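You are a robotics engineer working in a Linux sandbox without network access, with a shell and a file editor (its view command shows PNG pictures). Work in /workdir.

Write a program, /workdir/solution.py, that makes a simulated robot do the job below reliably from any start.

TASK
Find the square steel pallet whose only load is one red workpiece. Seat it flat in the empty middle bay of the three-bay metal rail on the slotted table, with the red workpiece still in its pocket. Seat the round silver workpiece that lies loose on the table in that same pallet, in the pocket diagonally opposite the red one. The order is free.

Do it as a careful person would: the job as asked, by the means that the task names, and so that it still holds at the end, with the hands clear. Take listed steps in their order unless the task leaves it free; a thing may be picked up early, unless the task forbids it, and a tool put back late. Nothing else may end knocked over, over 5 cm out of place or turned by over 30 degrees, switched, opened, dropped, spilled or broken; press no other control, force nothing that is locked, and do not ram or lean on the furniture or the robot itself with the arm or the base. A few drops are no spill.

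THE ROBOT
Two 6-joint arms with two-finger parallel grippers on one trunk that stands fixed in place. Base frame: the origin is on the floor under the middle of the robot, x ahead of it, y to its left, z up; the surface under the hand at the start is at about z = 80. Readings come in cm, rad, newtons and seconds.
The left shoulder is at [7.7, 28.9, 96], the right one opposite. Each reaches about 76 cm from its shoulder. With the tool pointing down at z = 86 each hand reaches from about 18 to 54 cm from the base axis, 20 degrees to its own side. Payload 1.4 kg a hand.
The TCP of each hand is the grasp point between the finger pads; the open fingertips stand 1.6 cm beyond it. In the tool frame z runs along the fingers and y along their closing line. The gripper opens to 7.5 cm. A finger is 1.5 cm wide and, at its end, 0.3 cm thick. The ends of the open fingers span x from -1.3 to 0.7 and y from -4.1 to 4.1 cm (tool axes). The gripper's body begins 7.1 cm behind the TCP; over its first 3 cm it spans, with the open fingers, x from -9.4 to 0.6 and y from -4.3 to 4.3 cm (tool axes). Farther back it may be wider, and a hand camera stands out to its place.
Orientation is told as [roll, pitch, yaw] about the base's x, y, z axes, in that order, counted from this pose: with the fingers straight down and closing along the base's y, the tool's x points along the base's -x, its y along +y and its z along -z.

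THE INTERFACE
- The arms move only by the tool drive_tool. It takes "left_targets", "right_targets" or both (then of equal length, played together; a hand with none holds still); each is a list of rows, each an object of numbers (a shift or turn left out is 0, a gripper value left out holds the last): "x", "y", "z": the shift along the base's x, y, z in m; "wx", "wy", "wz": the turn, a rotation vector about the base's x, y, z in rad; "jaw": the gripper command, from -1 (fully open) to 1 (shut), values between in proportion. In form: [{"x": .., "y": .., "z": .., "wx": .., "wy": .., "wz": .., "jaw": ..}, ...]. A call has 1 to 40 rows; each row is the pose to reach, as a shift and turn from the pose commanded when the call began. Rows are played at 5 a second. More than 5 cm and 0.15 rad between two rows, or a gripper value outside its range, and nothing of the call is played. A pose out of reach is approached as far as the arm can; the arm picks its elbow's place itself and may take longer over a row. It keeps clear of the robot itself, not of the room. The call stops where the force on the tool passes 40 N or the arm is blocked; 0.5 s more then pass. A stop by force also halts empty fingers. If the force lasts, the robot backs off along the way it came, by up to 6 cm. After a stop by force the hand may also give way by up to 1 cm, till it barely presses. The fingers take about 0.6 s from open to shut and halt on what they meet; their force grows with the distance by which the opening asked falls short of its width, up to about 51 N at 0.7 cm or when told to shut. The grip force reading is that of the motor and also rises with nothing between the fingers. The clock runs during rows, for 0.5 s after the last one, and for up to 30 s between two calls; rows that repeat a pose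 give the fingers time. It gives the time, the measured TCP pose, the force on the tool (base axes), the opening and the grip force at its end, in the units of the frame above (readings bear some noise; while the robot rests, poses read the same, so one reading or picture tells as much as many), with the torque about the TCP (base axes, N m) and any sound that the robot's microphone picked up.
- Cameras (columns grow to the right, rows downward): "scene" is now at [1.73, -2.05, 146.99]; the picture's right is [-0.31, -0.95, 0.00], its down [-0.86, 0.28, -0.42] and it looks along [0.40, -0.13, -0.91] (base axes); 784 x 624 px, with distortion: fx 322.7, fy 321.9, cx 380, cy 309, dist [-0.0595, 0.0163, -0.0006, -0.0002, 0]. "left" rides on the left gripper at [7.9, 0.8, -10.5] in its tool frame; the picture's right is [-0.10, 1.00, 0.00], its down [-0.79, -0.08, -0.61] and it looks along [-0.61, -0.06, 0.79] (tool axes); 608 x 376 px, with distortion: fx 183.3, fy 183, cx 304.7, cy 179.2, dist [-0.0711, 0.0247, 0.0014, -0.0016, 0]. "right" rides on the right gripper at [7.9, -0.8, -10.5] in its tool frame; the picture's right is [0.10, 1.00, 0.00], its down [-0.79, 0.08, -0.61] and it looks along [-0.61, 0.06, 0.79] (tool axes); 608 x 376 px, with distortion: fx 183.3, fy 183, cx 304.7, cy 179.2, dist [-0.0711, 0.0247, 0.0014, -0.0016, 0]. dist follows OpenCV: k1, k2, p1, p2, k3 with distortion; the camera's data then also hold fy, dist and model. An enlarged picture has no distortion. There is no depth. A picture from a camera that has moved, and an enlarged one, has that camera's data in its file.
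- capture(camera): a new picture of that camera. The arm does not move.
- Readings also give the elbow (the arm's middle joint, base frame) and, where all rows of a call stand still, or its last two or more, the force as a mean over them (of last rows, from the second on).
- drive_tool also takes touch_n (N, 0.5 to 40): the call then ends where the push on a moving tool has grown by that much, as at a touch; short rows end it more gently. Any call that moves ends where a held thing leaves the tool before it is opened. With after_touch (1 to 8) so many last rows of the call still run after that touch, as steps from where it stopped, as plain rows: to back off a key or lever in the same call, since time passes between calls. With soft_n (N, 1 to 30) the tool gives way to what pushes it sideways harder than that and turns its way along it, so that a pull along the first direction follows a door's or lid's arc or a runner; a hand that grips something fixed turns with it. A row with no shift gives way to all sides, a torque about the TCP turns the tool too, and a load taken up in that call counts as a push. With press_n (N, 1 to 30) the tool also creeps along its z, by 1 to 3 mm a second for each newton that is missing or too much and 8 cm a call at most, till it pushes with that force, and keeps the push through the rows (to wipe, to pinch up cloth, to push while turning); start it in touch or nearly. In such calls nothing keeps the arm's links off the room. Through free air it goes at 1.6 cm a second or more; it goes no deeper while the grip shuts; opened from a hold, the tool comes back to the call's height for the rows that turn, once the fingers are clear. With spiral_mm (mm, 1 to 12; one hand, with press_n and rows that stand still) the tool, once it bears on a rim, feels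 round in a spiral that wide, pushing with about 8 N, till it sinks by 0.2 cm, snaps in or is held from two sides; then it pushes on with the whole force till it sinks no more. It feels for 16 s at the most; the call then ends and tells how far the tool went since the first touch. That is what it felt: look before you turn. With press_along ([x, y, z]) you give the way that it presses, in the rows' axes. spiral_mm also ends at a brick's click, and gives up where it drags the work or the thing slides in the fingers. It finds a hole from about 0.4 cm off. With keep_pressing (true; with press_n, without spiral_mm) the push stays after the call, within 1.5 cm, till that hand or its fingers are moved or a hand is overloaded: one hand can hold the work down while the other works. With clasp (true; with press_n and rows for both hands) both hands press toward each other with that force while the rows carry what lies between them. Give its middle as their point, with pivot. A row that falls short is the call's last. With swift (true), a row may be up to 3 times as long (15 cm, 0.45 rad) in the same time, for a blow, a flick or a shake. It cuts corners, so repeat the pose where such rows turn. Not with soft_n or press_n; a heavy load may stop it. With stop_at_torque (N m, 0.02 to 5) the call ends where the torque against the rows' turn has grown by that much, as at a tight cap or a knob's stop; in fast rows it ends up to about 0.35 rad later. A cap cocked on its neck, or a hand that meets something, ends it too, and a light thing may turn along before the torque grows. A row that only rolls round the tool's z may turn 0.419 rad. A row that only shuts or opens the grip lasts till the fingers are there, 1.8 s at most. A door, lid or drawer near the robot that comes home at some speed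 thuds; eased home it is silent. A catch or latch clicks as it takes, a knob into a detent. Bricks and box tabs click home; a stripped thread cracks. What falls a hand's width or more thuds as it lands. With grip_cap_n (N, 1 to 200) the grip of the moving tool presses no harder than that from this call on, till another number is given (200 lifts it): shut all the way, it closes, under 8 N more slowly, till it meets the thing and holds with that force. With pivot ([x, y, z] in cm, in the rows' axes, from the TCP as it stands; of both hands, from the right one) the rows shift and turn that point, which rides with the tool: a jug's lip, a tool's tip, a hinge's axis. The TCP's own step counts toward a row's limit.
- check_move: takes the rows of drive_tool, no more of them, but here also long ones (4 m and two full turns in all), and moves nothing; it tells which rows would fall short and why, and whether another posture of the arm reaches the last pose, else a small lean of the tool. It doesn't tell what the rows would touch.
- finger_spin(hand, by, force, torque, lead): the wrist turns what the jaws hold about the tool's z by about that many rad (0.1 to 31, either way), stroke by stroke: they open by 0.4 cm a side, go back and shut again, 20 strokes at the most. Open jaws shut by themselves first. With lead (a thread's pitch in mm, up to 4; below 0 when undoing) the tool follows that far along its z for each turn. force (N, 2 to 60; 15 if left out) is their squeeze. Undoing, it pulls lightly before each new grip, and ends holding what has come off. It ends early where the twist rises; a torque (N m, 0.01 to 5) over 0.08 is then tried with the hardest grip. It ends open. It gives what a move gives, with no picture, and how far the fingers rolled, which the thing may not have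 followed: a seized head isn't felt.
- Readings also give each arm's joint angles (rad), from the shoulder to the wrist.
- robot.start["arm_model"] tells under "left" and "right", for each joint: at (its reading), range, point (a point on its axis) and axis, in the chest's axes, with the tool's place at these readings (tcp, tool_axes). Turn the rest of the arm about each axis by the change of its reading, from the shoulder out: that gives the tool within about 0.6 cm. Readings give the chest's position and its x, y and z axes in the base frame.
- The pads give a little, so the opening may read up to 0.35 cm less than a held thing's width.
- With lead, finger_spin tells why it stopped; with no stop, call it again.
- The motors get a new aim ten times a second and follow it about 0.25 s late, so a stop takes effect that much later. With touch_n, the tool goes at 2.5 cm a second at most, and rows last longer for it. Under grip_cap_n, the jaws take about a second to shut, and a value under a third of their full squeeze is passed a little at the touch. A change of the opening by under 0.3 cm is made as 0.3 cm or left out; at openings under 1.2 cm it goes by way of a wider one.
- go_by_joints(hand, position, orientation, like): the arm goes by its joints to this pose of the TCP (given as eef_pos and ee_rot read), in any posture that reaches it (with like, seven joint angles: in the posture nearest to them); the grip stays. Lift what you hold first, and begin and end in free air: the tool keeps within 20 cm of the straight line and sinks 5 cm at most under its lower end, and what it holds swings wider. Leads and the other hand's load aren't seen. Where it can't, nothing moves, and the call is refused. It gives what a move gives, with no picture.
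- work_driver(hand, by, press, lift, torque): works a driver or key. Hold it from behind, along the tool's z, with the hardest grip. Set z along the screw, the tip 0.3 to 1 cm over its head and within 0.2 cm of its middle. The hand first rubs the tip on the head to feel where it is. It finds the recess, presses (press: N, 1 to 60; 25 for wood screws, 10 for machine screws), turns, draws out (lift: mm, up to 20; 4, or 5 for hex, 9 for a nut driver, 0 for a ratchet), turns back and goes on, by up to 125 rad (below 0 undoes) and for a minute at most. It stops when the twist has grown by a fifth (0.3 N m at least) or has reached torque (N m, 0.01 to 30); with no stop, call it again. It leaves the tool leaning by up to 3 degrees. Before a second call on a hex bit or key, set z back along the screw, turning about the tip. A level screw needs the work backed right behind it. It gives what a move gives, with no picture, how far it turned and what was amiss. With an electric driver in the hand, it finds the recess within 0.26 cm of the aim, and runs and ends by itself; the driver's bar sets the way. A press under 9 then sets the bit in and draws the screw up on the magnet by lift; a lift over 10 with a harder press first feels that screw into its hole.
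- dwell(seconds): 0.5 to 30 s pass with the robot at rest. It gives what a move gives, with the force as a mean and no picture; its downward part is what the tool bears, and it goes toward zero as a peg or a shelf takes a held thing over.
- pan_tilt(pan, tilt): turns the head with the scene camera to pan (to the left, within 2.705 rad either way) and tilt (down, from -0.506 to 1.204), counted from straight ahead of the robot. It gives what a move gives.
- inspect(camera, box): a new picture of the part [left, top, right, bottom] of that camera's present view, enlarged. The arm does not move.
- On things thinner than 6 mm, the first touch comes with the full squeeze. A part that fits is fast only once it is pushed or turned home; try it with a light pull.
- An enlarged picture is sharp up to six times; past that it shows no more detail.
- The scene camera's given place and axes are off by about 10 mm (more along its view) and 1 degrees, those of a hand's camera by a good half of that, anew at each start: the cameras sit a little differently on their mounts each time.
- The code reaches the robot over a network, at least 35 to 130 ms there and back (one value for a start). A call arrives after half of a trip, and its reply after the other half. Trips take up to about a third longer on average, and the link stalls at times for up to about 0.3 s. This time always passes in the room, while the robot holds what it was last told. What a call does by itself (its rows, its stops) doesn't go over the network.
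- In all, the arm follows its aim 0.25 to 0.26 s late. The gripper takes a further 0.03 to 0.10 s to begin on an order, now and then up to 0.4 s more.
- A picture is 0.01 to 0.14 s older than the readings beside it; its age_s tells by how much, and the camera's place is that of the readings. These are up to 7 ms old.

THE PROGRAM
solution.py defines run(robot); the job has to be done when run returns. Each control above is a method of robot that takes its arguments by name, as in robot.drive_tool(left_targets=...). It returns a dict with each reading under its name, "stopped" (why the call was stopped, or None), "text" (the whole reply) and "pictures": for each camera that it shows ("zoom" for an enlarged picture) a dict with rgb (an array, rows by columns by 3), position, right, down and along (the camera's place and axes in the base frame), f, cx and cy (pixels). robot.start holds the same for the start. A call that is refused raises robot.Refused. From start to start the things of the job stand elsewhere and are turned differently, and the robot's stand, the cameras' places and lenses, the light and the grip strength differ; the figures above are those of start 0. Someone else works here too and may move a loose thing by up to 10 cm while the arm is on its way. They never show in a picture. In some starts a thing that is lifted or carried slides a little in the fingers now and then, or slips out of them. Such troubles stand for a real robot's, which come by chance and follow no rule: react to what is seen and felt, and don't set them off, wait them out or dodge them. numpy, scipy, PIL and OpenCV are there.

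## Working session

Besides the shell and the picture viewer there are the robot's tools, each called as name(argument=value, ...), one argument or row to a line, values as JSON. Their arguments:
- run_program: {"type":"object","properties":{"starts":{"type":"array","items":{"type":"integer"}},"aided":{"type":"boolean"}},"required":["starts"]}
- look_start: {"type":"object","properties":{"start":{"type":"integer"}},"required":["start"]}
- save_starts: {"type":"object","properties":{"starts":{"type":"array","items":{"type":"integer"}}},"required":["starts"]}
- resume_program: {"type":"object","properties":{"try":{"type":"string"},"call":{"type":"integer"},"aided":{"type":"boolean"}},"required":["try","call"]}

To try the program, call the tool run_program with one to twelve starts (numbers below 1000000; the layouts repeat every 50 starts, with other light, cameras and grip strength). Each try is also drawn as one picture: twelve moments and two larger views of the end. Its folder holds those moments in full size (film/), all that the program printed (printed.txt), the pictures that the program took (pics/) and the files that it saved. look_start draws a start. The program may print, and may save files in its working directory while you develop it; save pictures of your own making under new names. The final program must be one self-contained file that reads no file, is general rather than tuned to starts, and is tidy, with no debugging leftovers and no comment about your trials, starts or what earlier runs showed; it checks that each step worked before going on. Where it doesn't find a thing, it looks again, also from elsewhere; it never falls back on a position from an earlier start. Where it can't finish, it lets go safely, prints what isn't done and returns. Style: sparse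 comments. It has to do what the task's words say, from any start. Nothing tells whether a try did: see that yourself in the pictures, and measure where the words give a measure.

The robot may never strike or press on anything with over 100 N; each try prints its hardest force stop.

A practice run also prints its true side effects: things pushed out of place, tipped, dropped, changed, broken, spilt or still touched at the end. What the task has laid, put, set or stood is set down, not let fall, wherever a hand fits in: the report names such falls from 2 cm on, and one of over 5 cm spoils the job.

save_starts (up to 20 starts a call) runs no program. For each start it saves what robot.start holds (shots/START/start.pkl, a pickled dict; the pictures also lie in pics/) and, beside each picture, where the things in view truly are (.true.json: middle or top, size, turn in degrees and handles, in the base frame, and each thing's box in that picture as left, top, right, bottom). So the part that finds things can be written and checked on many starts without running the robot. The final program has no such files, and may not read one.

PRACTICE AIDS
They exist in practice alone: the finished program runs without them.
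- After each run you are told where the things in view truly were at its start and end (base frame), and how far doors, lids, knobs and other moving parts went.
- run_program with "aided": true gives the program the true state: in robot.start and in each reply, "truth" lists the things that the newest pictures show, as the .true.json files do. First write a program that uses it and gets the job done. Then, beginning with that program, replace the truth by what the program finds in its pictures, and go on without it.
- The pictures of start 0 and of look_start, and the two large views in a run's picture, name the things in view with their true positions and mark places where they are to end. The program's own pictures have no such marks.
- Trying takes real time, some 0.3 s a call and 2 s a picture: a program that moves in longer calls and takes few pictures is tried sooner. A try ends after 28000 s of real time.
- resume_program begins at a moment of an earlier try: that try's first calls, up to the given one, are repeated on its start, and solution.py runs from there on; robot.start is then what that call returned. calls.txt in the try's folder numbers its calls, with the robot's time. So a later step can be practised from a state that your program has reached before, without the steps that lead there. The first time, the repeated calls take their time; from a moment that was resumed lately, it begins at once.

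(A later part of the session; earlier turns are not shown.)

View /workdir/runs/004_start0/pics/008_zoom.png

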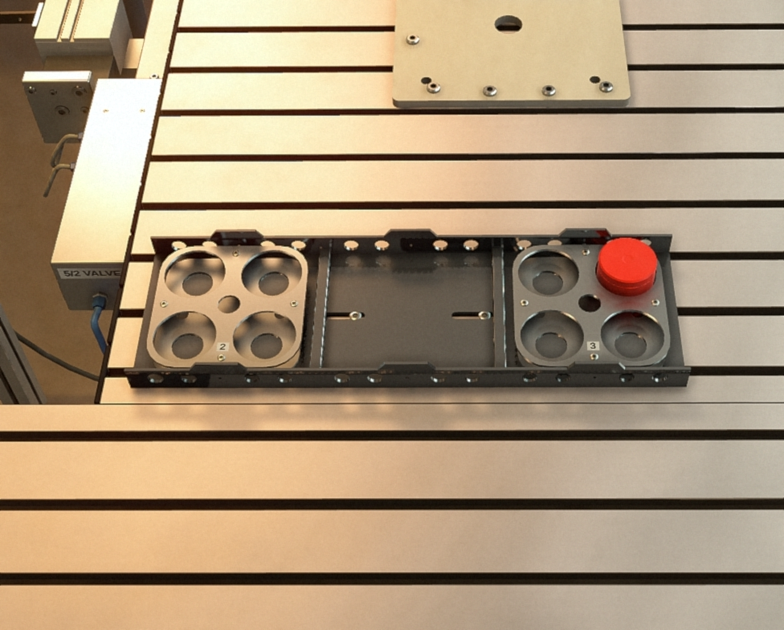

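View /workdir/runs/004_start0/pics/004_zoom.png

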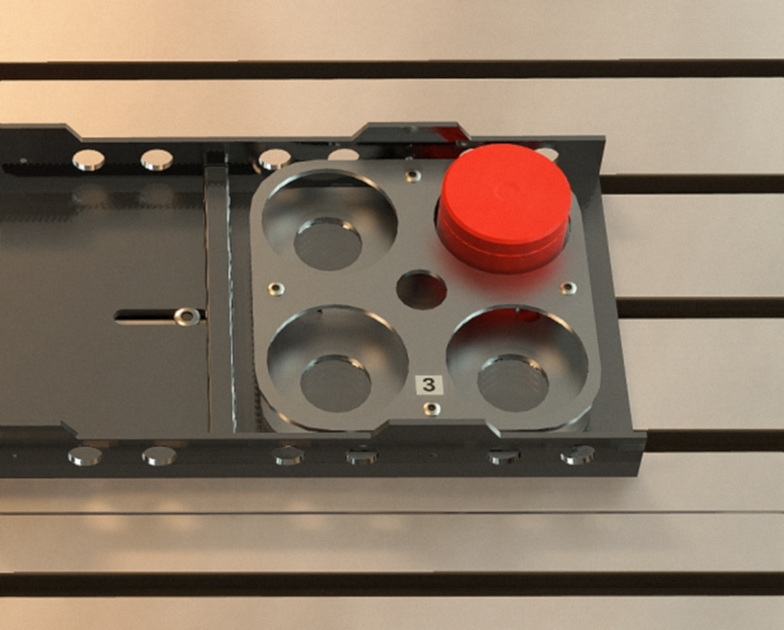

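View /workdir/runs/004_start0/pics/015_zoom.png

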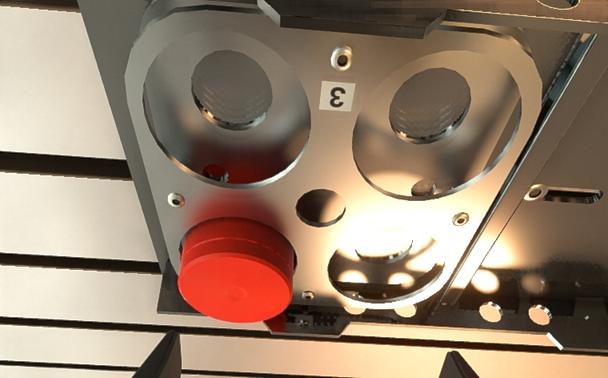

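View /workdir/runs/004_start0/pics/014_right.png

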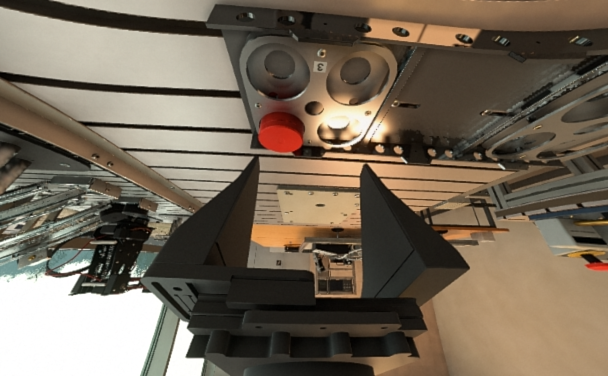

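View /workdir/runs/004_start0/film.png

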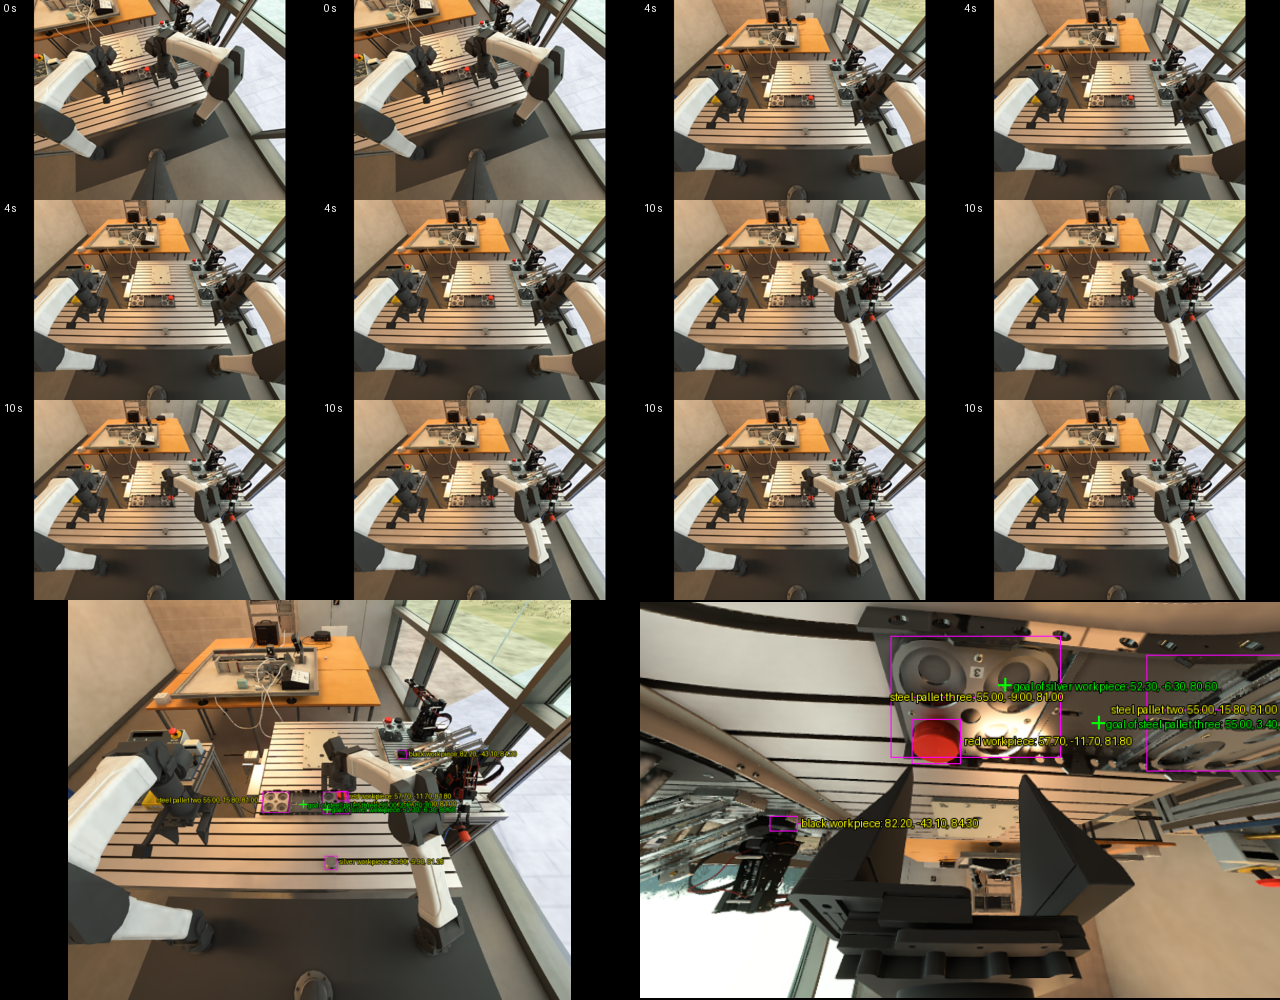

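```bash
mkdir -p /workdir/dev; cd /workdir/dev; cat > kin.py <<'E'
import numpy as np, pickle
from scipy.spatial.transform import Rotation as Rot
R0=np.diag([-1.,1,-1])
def rv(w): return Rot.from_rotvec(w).as_matrix()
class Chain:
    def __init__(s,m,chest):
        k=[i for i,a in enumerate(m['axis']) if np.linalg.norm(a)>.5]
        s.k=k
        s.at=np.array(m['at'])[k]; s.rng=np.array(m['range'])[k]
        s.pt=np.array(m['point'])[k]+chest; s.ax=np.array(m['axis'])[k]; s.ax/=np.linalg.norm(s.ax,axis=1)[:,None]
        s.tcp=np.array(m['tcp'])+chest
        u,_,v=np.linalg.svd(np.array(m['tool_axes']).T); s.R=u@v
    def fk(s,q):
        R=np.eye(3); t=np.zeros(3); P=[];A=[]
        for p,a,d in zip(s.pt,s.ax,q-s.at):
            P.append(R@p+t); A.append(R@a)
            K=np.array([[0,-a[2],a[1]],[a[2],0,-a[0]],[-a[1],a[0],0]])
            Q=np.eye(3)+np.sin(d)*K+(1-np.cos(d))*K@K
            t=t+R@(p-Q@p); R=R@Q
        return R@s.tcp+t,R@s.R,np.array(P),np.array(A)
    def ik(s,p,R,q=None):
        q=s.at.copy() if q is None else q.copy()
        for i in range(60):
            x,Q,P,A=s.fk(q)
            e=np.r_[p-x,20*Rot.from_matrix(R@Q.T).as_rotvec()]
            if np.linalg.norm(e)<.01: break
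            J=np.vstack([np.cross(A,x-P).T,20*A.T])
            d=np.linalg.solve(J.T@J+2*np.eye(6),J.T@e)
            q=np.clip(q+d*min(1,.4/np.abs(d).max()),s.rng[:,0],s.rng[:,1])
        return q,np.linalg.norm(e)
def tool(az,tilt):
    return rv([0,0,az])@rv([0,-tilt,0])@R0
if __name__=='__main__':
    d=pickle.load(open('../shots/0/start.pkl','rb'))
    C={h:Chain(d['arm_model'][h],np.array(d['chest position'])) for h in('left','right')}
    print(C['right'].fk(np.array([0.431, 0.82, 1.098, 0.766, 1.761, 0.384]))[0])
    for h in C:
        for q3 in (0.035,.2,.4,.6): 
            q=np.array([0,1.2,q3,0.5,1.57,0]); x,R,P,A=C[h].fk(q); print(q3,np.linalg.norm(P[3]-P[1]))
    def mintilt(h,pts,az,flip):
        for t in range(0,80,2):
            R=tool(np.radians(az),np.radians(t))
            if flip: R=R@np.diag([-1,-1,1.])
            ok=True
            for p in pts:
                tip=np.array(p)-1.2*R[:,2]
                good=False
                for q6 in ((0,) if not flip else (-1.9,1.9)):
                    q0=C[h].at.copy(); q0[5]=q6
                    q,e=C[h].ik(tip,R,q0)
                    if e<.05 and q[2]>.35: good=True;break
                if not good: ok=False;break
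            if ok: return t
        return None
    for bx,by in [(55,3.4),(55,8.4),(55,13.4),(60,3.4),(60,8.4),(60,13.4),(65,3.4),(65,8.4),(65,13.4)]:
        print('bay',bx,by)
        for name,off,azs in [('diag1',(0,0),(-45,135)),('diag2',(0,0),(45,)),('near',(-2.7,0),(0,)),('left',(0,2.7),(-90,90))]:
            o=''
            for h in C:
                for az in azs:
                    for flip in (0,1):
                        a=mintilt(h,[(bx+off[0],by-12.4+off[1],z) for z in(81.3,84)],az,flip); b=mintilt(h,[(bx+off[0],by+off[1],z) for z in (81.3,84)],az,flip)
                        if a is not None or b is not None: o+=f' {h[0]} az{az} f{flip}: {a},{b} |'
            print('   ',name,o,flush=True)
E
time python3 kin.py
```

```text
[55.10315236 -9.1048176  87.92983836]
0.035 51.34599473255626
0.2 51.60715521617182
0.4 51.453325030641
0.6 50.785663084390734
0.035 51.352920651743915
0.2 51.61437285539967
0.4 51.46082594183774
0.6 50.79336751133872
bay 55 3.4
    diag1  l az-45 f0: 34,20 | r az-45 f0: 20,None | r az-45 f1: 2,None |
    diag2  l az45 f0: None,60 | r az45 f0: 14,28 |
    near  l az0 f0: 36,16 | r az0 f0: 8,26 |
    left  l az-90 f0: 46,26 | l az-90 f1: None,6 | r az90 f0: 26,46 | r az90 f1: 6,None |
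bay 55 8.4
    diag1  l az-45 f0: 28,16 | r az-45 f0: 48,None | r az-45 f1: 32,None |
    diag2  l az45 f0: None,22 | l az45 f1: None,4 | r az45 f0: 20,34 |
    near  l az0 f0: 26,10 | r az0 f0: 14,36 |
    left  l az-90 f0: 38,16 | l az-90 f1: 20,0 | l az90 f0: None,0 | r az90 f0: 34,54 | r az90 f1: 16,None |
bay 55 13.4
    diag1  l az-45 f0: 22,10 |
    diag2  l az45 f0: None,10 | l az45 f1: None,0 | r az45 f0: 24,42 |
    near  l az0 f0: 18,4 | r az0 f0: 22,46 |
    left  l az-90 f0: 30,4 | l az-90 f1: 10,0 | l az90 f0: None,0 | r az90 f0: 42,64 | r az90 f1: 24,None |
bay 60 3.4
    diag1  l az-45 f0: 44,30 | r az-45 f0: 50,None | r az-45 f1: 36,None |
    diag2  r az45 f0: 26,38 |
    near  l az0 f0: 46,26 | r az0 f0: 20,36 |
    left  l az-90 f0: 68,58 | l az-90 f1: None,48 | r az90 f0: 58,68 | r az90 f1: 48,None |
bay 60 8.4
    diag1  l az-45 f0: 38,26 |
    diag2  l az45 f0: None,54 | l az45 f1: None,40 | r az45 f0: 30,44 |
    near  l az0 f0: 36,20 | r az0 f0: 26,46 |
    left  l az-90 f0: 62,62 | l az-90 f1: 54,None | r az90 f0: 60,74 | r az90 f1: 52,None |
bay 60 13.4
    diag1  l az-45 f0: 32,22 |
    diag2  l az45 f0: None,34 | l az45 f1: None,16 | r az45 f0: 34,50 |
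    near  l az0 f0: 30,16 | r az0 f0: 32,58 |
    left  l az-90 f0: 60,None | l az-90 f1: 50,None | r az90 f0: 64,None |
bay 65 3.4
    diag1  l az-45 f0: 56,42 | r az-45 f0: 76,None |
    diag2  r az45 f0: 38,48 |
    near  l az0 f0: 58,36 | r az0 f0: 30,46 |
    left 
bay 65 8.4
    diag1  l az-45 f0: 48,38 |
    diag2  l az45 f0: None,78 | r az45 f0: 42,54 |
    near  l az0 f0: 48,30 | r az0 f0: 36,56 |
    left 
bay 65 13.4
    diag1  l az-45 f0: 44,34 |
    diag2  l az45 f0: None,58 | l az45 f1: None,48 | r az45 f0: 46,62 |
    near  l az0 f0: 40,26 | r az0 f0: 42,70 |
    left 
real	4m13.781s
user	4m11.425s
sys	0m0.140s
```

```bash
cd /workdir; cat > dev/base.py <<'E'
import numpy as np, pickle, cv2
from scipy.spatial.transform import Rotation as Rot
R0=np.diag([-1.,1,-1])
def rv(w): return Rot.from_rotvec(w).as_matrix()
def tool(az,tilt): return rv([0,0,np.radians(az)])@rv([0,-np.radians(tilt),0])@R0
def proj(p,P):
    d=np.array(P)-p['position']
    return np.array([p['cx']+p['f']*(d@p['right'])/(d@p['along']),p['cy']+p['f']*(d@p['down'])/(d@p['along'])])
class Arm:
    def __init__(s,robot,h):
        s.robot,s.h=robot,h; s.read(robot.start); s.cp,s.cR=s.p.copy(),s.R.copy()
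    def read(s,r):
        s.r=r; s.p=np.array(r[s.h+'_eef_pos']); s.R=Rot.from_euler('xyz',r[s.h+'_ee_rot']).as_matrix()@R0
        s.F=np.array(r[s.h+'_wrist_force']); s.w=r[s.h+'_gripper_width']
    def go(s,p=None,R=None,jaw=None,step=3.,n=1,hold=0,**kw):
        p=s.cp if p is None else np.array(p,float); R=s.cR if R is None else R
        d=p-s.cp; w=Rot.from_matrix(R@s.cR.T).as_rotvec()
        n=max(n,int(np.ceil(np.linalg.norm(d)/step)),int(np.ceil(np.linalg.norm(w)/.13)))
        rows=[]
        for i in range(1,n+1+hold):
            t=min(1,i/n)
            r=dict(zip(('x','y','z','wx','wy','wz'),map(float,np.r_[d*t/100,w*t])))
            if jaw is not None: r['jaw']=jaw
            rows.append(r)
        r=s.robot.drive_tool(**{s.h+'_targets':rows},**kw)
        s.cp,s.cR=p,R; s.read(r)
        e=Rot.from_matrix(s.R@R.T).as_rotvec()
        print(s.h,'t',r['time_s'],'cmd',p.round(2),'err',(s.p-p).round(2),np.degrees(e).round(1),'F',s.F,'w',s.w,r[s.h+'_gripper_force'],r['stopped'] or '')
        return r
def zoom(robot,cam,p,P,hw):
    u,v=proj(p,P); H,W=p['rgb'].shape[:2]; hh=hw*H/W
    u=np.clip(u,hw,W-hw); v=np.clip(v,hh,H-hh)
    return robot.inspect(camera=cam,box=[int(u-hw),int(v-hh),int(u+hw),int(v+hh)])['pictures']['zoom']
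E
cat dev/base.py > solution.py; cat >> solution.py <<'E'
def run(robot):
    L,Rt=Arm(robot,'left'),Arm(robot,'right')
    L.go([27,33,102])
    robot.pan_tilt(pan=0.0,tilt=0.9)
    p=robot.capture(camera='scene')['pictures']['scene']
    P=np.array([38,3,108.]); los=P-p['position']; los/=np.linalg.norm(los)
    z=np.array([0,1.,0]); z-=los*(z@los); z/=np.linalg.norm(z)
    y=-los; x=np.cross(y,z)
    R=np.c_[x,y,z]
    Rt.go([35,-8,104],tool(60,50))
    Rt.go(P,R)
    print(Rt.r['text'])
    zoom(robot,'scene',p,P-3*z,45)
    zoom(robot,'scene',p,P-8*z,100)
    x=los; y=np.cross(z,x)
    Rt.go(P,np.c_[x,y,z]); print(Rt.r['text'])
    zoom(robot,'scene',p,P-3*z,45)
    zoom(robot,'scene',p,P-8*z,100)
    Rt.go(jaw=1,n=4)
    zoom(robot,'scene',p,P-3*z,45)
    q=robot.capture(camera='right')['pictures']['right']
    zoom(robot,'right',q,P,50)
    Rt.go(jaw=0,n=4)
    zoom(robot,'right',q,P,50)
    Rt.go(jaw=-1,n=4)
    zoom(robot,'right',q,P,70)
    Rt.go([35,-8,104],tool(60,50))
    Rt.go([50,-4,90],tool(30,30))
    Rt.go([54,2,87.5],tool(50,35))
    q=robot.capture(camera='right')['pictures']['right']
    zoom(robot,'right',q,[55,-2.8,81],70)
    zoom(robot,'right',q,[55,9.6,81],70)
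    Rt.go([40,-4,92],tool(30,30))
    Rt.go([33,-3.5,86.5],tool(30,30))
    q=robot.capture(camera='right')['pictures']['right']
    zoom(robot,'right',q,[28.9,-5.9,81.2],70)
E
```

```text
(no output)
```

run_program(
  starts=[0],
  aided=true,
)

```text
start 0: the program ran to its end; ended at 28 s after 28 calls; force stops 0; side effects: none; picture: runs/005_start0/film.png
truly, at the start (base frame, cm): steel pallet three middle [55.0, -9.0, 81.0], turned -90.0 degrees; middle rail bay top [55.0, 3.4, 80.3], turned -90.0 degrees; silver workpiece middle [28.9, -5.9, 81.2], turned -20.0 degrees; front left pocket of pallet three top [52.3, -6.3, 80.6], turned -90.0 degrees; steel pallet two middle [55.0, 15.8, 81.0], turned -90.0 degrees; red workpiece middle [57.7, -11.7, 81.8], turned -90.0 degrees
truly, at the end (base frame, cm): steel pallet three middle [55.0, -9.0, 81.0], turned -90.0 degrees; middle rail bay top [55.0, 3.4, 80.3], turned -90.0 degrees; silver workpiece middle [28.9, -5.9, 81.2], turned -20.0 degrees; front left pocket of pallet three top [52.3, -6.3, 80.6], turned -90.0 degrees; red workpiece middle [57.7, -11.7, 81.8], turned -90.0 degrees; steel pallet two middle [55.0, 15.8, 81.0], turned -90.0 degrees
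9.0
left_eef_pos: [27.31, 33.08, 101.9]
left_ee_rot: [0.0, -0.003, 0.0]
left_wrist_force: [2.8, -0.2, 1.4]
left_moment: [0.05, -0.04, 0.04]
left_gripper_width: 7.5
left_gripper_force: 0.1
left_joint angles: [-0.12, -0.044, 0.0, 1.712, 1.47, 1.569, -0.12]
left_elbow: [6.9, 30.09, 122.42]
right_eef_pos: [38.4, 2.94, 108.64]
right_ee_rot: [1.632, -0.712, -0.021]
right_wrist_force: [-0.1, 0.0, 0.9]
right_moment: [-0.07, 0.03, -0.06]
right_gripper_width: 7.5
right_gripper_force: 0.0
right_joint angles: [0.424, 0.295, 0.0, 1.983, -0.826, 0.407, 0.965]
right_elbow: [14.79, -25.99, 121.3]
right joints allow a turn about the tool's z of: [1.047, -2.967]
chest position: [0.0, 0.0, 95.99]
chest axes: [[1.0, 0.0, 0.0], [0.0, 1.0, 0.0], [0.0, 0.0, 1.0]]
head pan, tilt: [0.0, 0.899]
right t 12.4 cmd [ 38.   3. 108.] err [ 0.24 -0.04 -0.36] [-0.5  0.8 -0. ] F [5.3 1.8 1.6] w 7.5 0.1 
time_s: 12.4
left_eef_pos: [27.29, 33.08, 101.9]
left_ee_rot: [-0.002, -0.002, 0.0]
left_wrist_force: [3.1, 0.3, 1.1]
left_moment: [0.09, -0.01, 0.02]
left_gripper_width: 7.5
left_gripper_force: 0.2
left_joint angles: [-0.12, -0.044, 0.0, 1.712, 1.47, 1.569, -0.12]
left_elbow: [6.79, 30.1, 122.39]
right_eef_pos: [38.24, 2.96, 107.64]
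right_ee_rot: [-1.627, -0.888, -3.063]
right_wrist_force: [5.3, 1.8, 1.6]
right_moment: [-0.05, 0.13, 0.07]
right_gripper_width: 7.5
right_gripper_force: 0.1
right_joint angles: [0.492, 0.105, 0.0, 2.218, -0.833, 0.459, -0.611]
right_elbow: [10.2, -27.7, 122.31]
right joints allow a turn about the tool's z of: [2.618, -1.396]
chest position: [0.0, 0.0, 95.99]
chest axes: [[1.0, 0.0, 0.0], [0.0, 1.0, 0.0], [0.0, 0.0, 1.0]]
head pan, tilt: [0.0, 0.899]
right t 14.4 cmd [ 38.   3. 108.] err [ 0.19 -0.01 -0.19] [ 0.   0.2 -0.1] F [1.8 1.  0.3] w 0.0 39.2 
right t 16.6 cmd [ 38.   3. 108.] err [ 0.18  0.   -0.24] [-0.1  0.5 -0. ] F [ 2.2  0.3 -1.1] w 3.81 0.2 
right t 18.3 cmd [ 38.   3. 108.] err [ 0.16 -0.01 -0.27] [-0.3  0.4  0. ] F [ 2.6  0.5 -0.1] w 7.5 0.1 
right t 21.0 cmd [ 35.  -8. 104.] err [-0.18  0.02  0.01] [ 0.4 -0.4  0.7] F [-2.9 -2.2 -2.6] w 7.5 0.1 
right t 23.2 cmd [50. -4. 90.] err [0.02 0.01 0.34] [ 0.2 -0.6  0.3] F [-9.  -6.1 -1.6] w 7.5 0.0 
right t 24.4 cmd [54.   2.  87.5] err [ 0.27 -0.25  0.61] [ 0.2 -0.5 -0.5] F [-10.8  -7.2  -2.4] w 7.5 0.0 
right t 26.5 cmd [40. -4. 92.] err [ 0.43 -0.04 -0.2 ] [-0.  -0.1  0.4] F [3.3 1.5 0.6] w 7.5 0.1 
right t 27.7 cmd [33.  -3.5 86.5] err [ 0.14 -0.05 -0.23] [-0.5  0.5  0.5] F [4.9 3.4 0. ] w 7.5 0.0
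```

```bash
cd /workdir; cat > dev/mont.py <<'E'
import sys,glob
from PIL import Image, ImageDraw
def mont(files,out,cols=2,w=None):
    ims=[Image.open(f).convert('RGB') for f in files]
    if w: ims=[i.resize((w,int(i.height*w/i.width)),Image.LANCZOS) for i in ims]
    W=max(i.width for i in ims); rows=[ims[k:k+cols] for k in range(0,len(ims),cols)]
    M=Image.new('RGB',(W*cols,sum(max(i.height for i in r) for r in rows))); y=0;k=0
    for r in rows:
        for j,i in enumerate(r):
            M.paste(i,(j*W,y)); ImageDraw.Draw(M).text((j*W+3,y+3),files[k][-28:],fill=(0,255,0)); k+=1
        y+=max(i.height for i in r)
    M.save(out)
if __name__=='__main__':
    mont(sys.argv[4:],sys.argv[1],int(sys.argv[2]),int(sys.argv[3]) or None)
E
ls runs/005_start0/pics/*zoom.png; F=(runs/005_start0/pics/*zoom.png); python3 dev/mont.py pics/m1.png 2 0 ${F[@]:0:4}; python3 dev/mont.py pics/m2.png 2 0 ${F[@]:5:6}
```

```text
runs/005_start0/pics/007_zoom.png
runs/005_start0/pics/008_zoom.png
runs/005_start0/pics/010_zoom.png
runs/005_start0/pics/011_zoom.png
runs/005_start0/pics/014_zoom.png
runs/005_start0/pics/016_zoom.png
runs/005_start0/pics/018_zoom.png
runs/005_start0/pics/020_zoom.png
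runs/005_start0/pics/026_zoom.png
runs/005_start0/pics/027_zoom.png
runs/005_start0/pics/032_zoom.png
```

View /workdir/pics/m1.png

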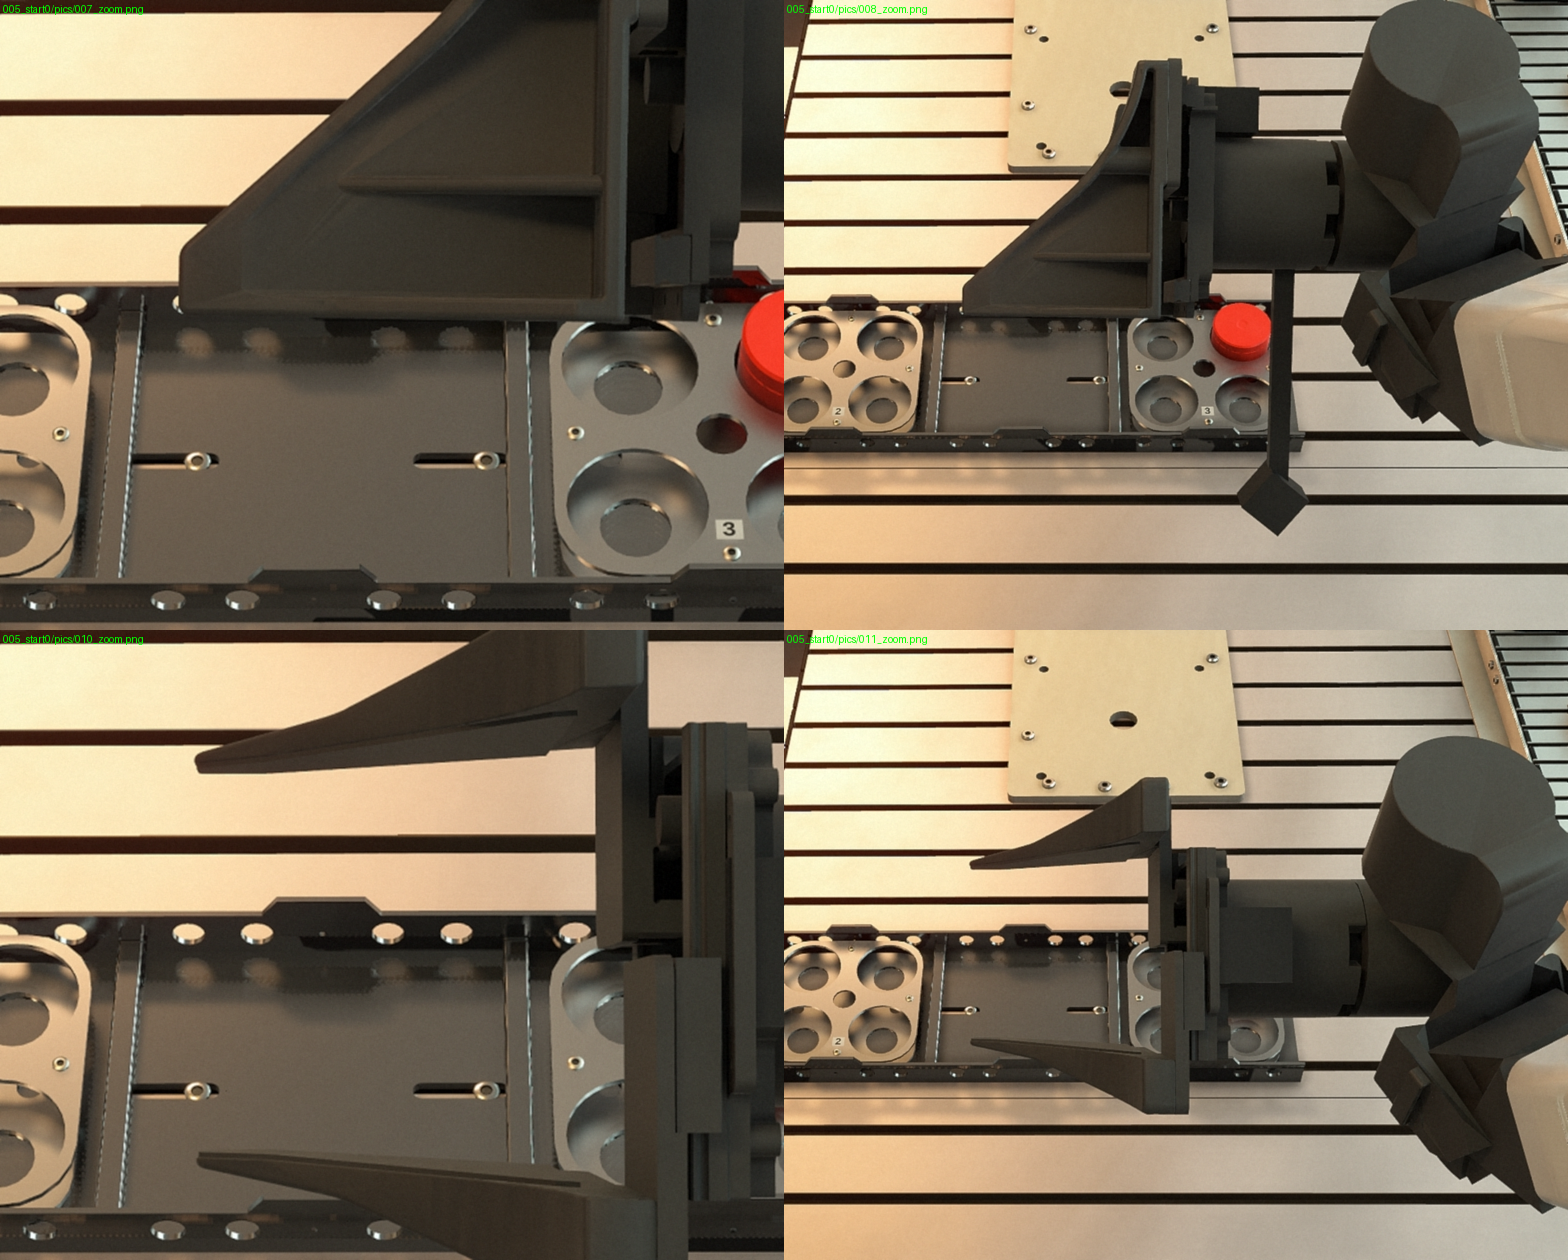

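View /workdir/pics/m2.png

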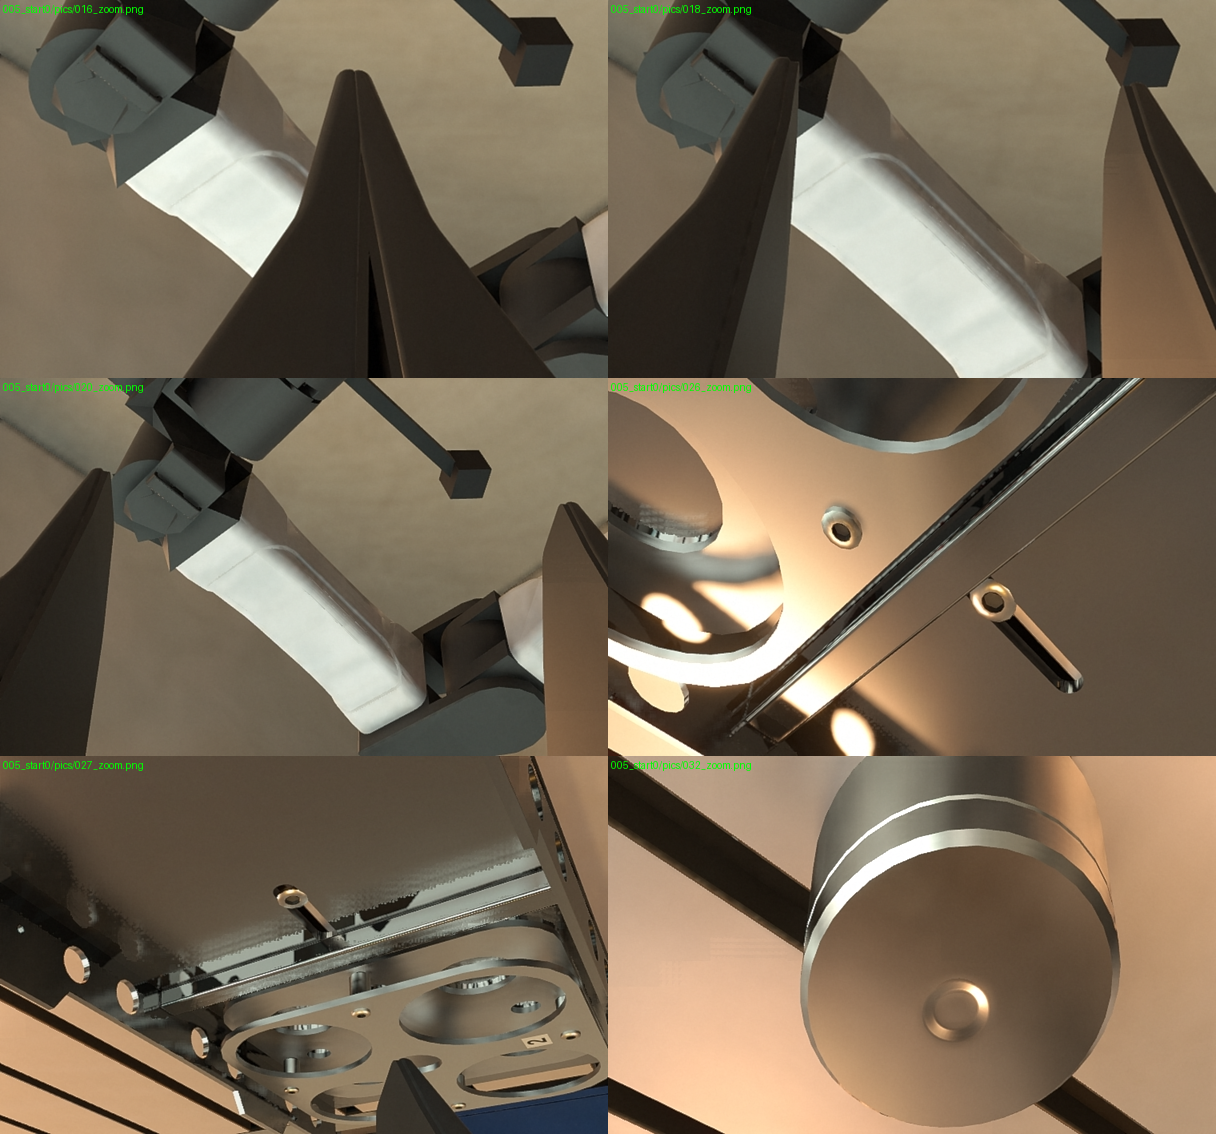

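```bash
cd /workdir; cat > dev/rect.py <<'E'
import numpy as np, cv2, json
def load(f):
    j=json.load(open(f.replace('.png','.json'))); j={k:(np.array(v) if isinstance(v,list) else v) for k,v in j.items()}
    j['rgb']=cv2.imread(f)[:,:,::-1].copy(); return j
def pj(p,P):
    d=P-p['position']; z=d@p['along']
    return np.stack([p['cx']+p['f']*(d@p['right'])/z,p['cy']+p['f']*(d@p['down'])/z],-1)
def rect(p,x0,x1,y0,y1,z,s,grid=True):
    X,Y=np.meshgrid(np.arange(x1,x0,-1/s),np.arange(y1,y0,-1/s),indexing='ij')
    uv=pj(p,np.stack([X,Y,0*X+z],-1)).astype(np.float32)
    im=cv2.remap(p['rgb'],uv[...,0],uv[...,1],cv2.INTER_CUBIC)[:,:,::-1].copy()
    im=(255*(im/255.)**.7).astype(np.uint8)
    if grid:
        for x in range(int(np.ceil(x0)),int(x1)+1):
            r=int((x1-x)*s); cv2.line(im,(0,r),(12,r),(0,255,0)); cv2.putText(im,str(x),(14,r+4),0,.4,(0,255,0))
        for y in range(int(np.ceil(y0)),int(y1)+1):
            r=int((y1-y)*s); cv2.line(im,(r,0),(r,12),(0,255,0)); cv2.putText(im,str(y),(r-8,25),0,.4,(0,255,0))
    return im
if __name__=='__main__':
    d='runs/004_start0/pics/'
    a=rect(load(d+'004_zoom.png'),45,64,-18,1,81.7,42); b=rect(load(d+'006_zoom.png'),45,64,6,25,81.7,42)
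    cv2.imwrite('pics/m1.png',np.hstack([b,a]))
    cv2.imwrite('pics/m2.png',rect(load(d+'005_zoom.png'),45,64,-8,14,81.7,50))
E
python3 dev/rect.py
```

```text
(no output)
```

View /workdir/pics/m1.png

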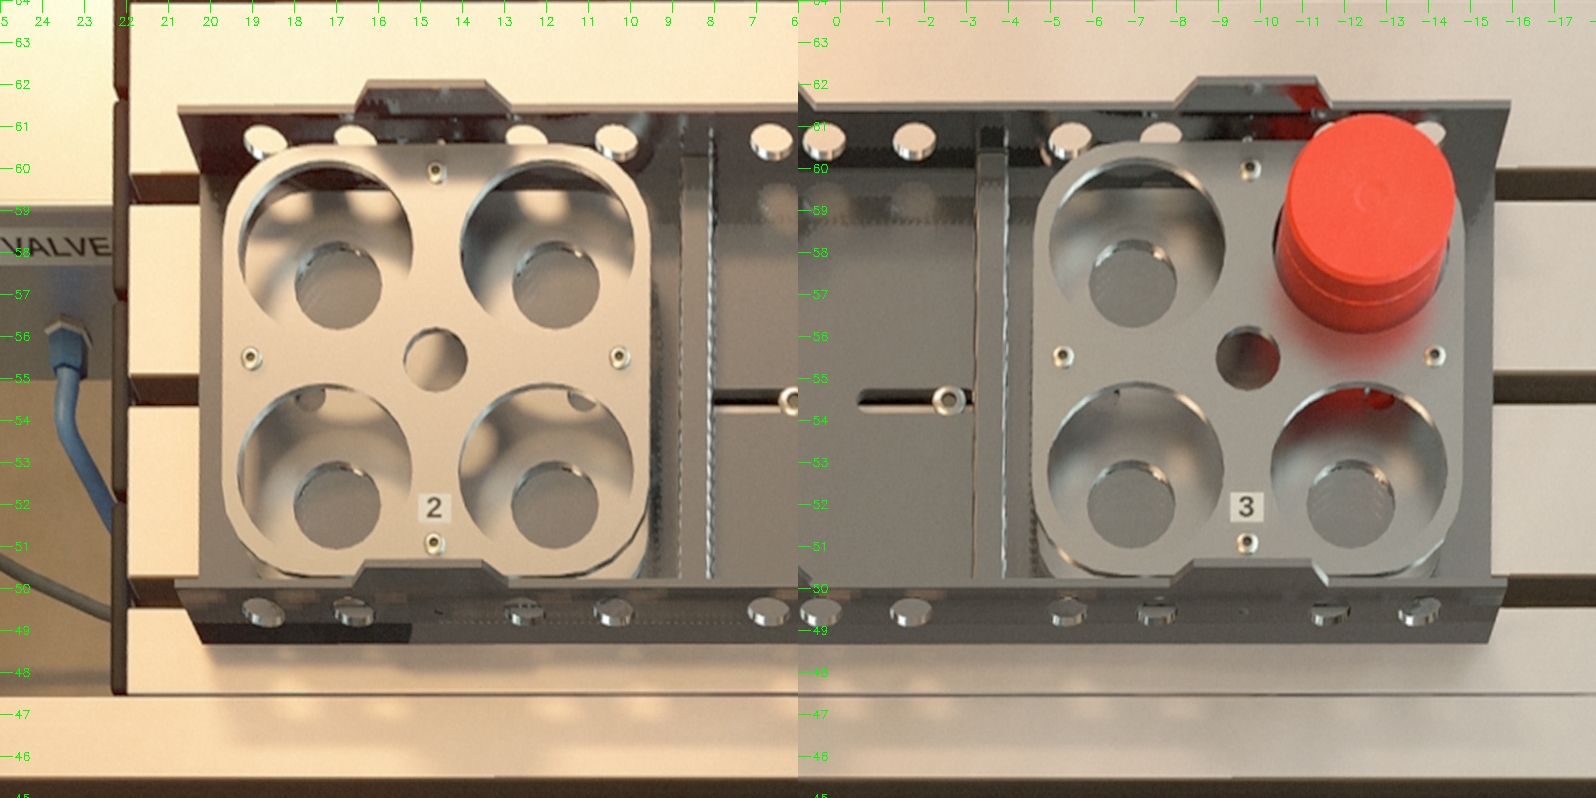

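View /workdir/pics/m2.png

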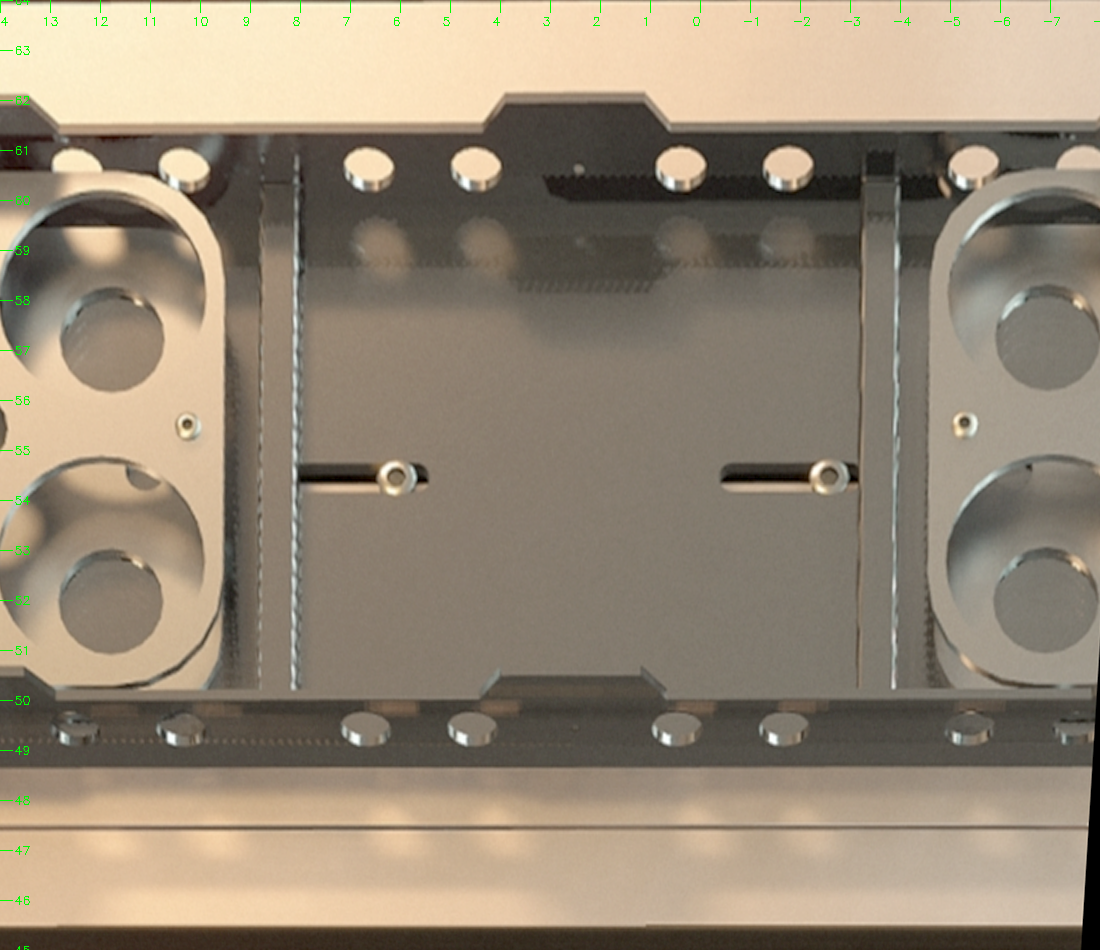

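```bash
cd /workdir; cat dev/base.py > solution.py; sed -n '/^class Chain/,/^def tool/p' dev/kin.py | sed '$d' >> solution.py; cat >> solution.py <<'E'
def run(robot):
    s=robot.start; D=[]
    T={t['name']:t for t in s['truth']}
    A={h:Arm(robot,h) for h in('left','right')}
    C={h:Chain(s['arm_model'][h],np.array(s['chest position'])) for h in A}
    def keep(tag,p,a=None):
        D.append(dict(tag=tag,pic=p,hand=a and a.h,r=a and {k:v for k,v in a.r.items() if k not in('pictures','text','truth')}))
    def shot(tag,cam,box,a=None):
        r=robot.inspect(camera=cam,box=box)
        if a: a.read(robot.dwell(seconds=.5))
        keep(tag,r['pictures']['zoom'],a)
    for h in A: shot('fingers',h,[214,120,394,232],A[h])
    A['left'].go([27,33,102]); A['right'].go([27,-33,102])
    robot.pan_tilt(pan=0.05,tilt=1.0)
    r=robot.capture(camera='scene'); p=r['pictures']['scene']; keep('scene',p)
    T.update({t['name']:t for t in r['truth']})
    pal=np.array(T['steel pallet three']['centre']); bay=np.array(T['middle rail bay']['top']); sil=np.array(T['silver workpiece']['centre']); red=np.array(T['red workpiece']['centre'])
    keep('wide',zoom(robot,'scene',p,[48,3,80],200))
    keep('rail',zoom(robot,'scene',p,bay,100))
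    keep('silver',zoom(robot,'scene',p,sil,65))
    h,az=('left',-45) if red[0]>pal[0] else ('right',45)
    a=A[h]
    for t in range(20,56,2):
        R=tool(az,t); ok=True
        for P in (pal,bay):
            q,e=C[h].ik(np.r_[P[:2],83]-1.2*R[:,2],R)
            ok&=e<.05 and q[2]>.65
        if ok: break
    print('tilt',t)
    def at(P,z): return np.r_[P[:2]-1.2*R[:2,2],z]
    def look(tag,P,hw=150):
        pic=dict(position=a.p+a.R@[7.9,0,-10.5],right=a.R@[0,1,0],down=a.R@[-.79,0,-.61],along=a.R@[-.61,0,.79],f=183.,cx=304,cy=180,rgb=np.zeros((376,608)))
        a.read(robot.dwell(seconds=.5))
        keep(tag,zoom(robot,h,pic,P,hw),a)
    a.go(at(pal,96)+[-8,0,0],R)
    a.go(at(pal,92)); look('pal',pal)
    a.go(at(pal,89)); look('pal',pal)
    a.go(at(pal,86.8)); look('pal',pal)
    a.go(at(bay,86.8)); look('bay',bay)
    a.go(at(bay,90)); look('bay',bay)
    a.go(at(pal,89)); look('pal',pal)
    a.go(at(pal,93))
    R=tool(az,min(t,40))
    a.go(at(sil,93),R); a.go(at(sil,90)); look('sil',sil,110)
    a.go(at(sil,86.5)); look('sil',sil,110)
    a.go(at(sil,96))
    pickle.dump(dict(D=D,T=T,start={k:v for k,v in s.items() if k!='pictures'},cams={k:{a:b for a,b in v.items() if a!='rgb'} for k,v in s['pictures'].items()}),open('data.pkl','wb'))
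E
```

```text
(no output)
```

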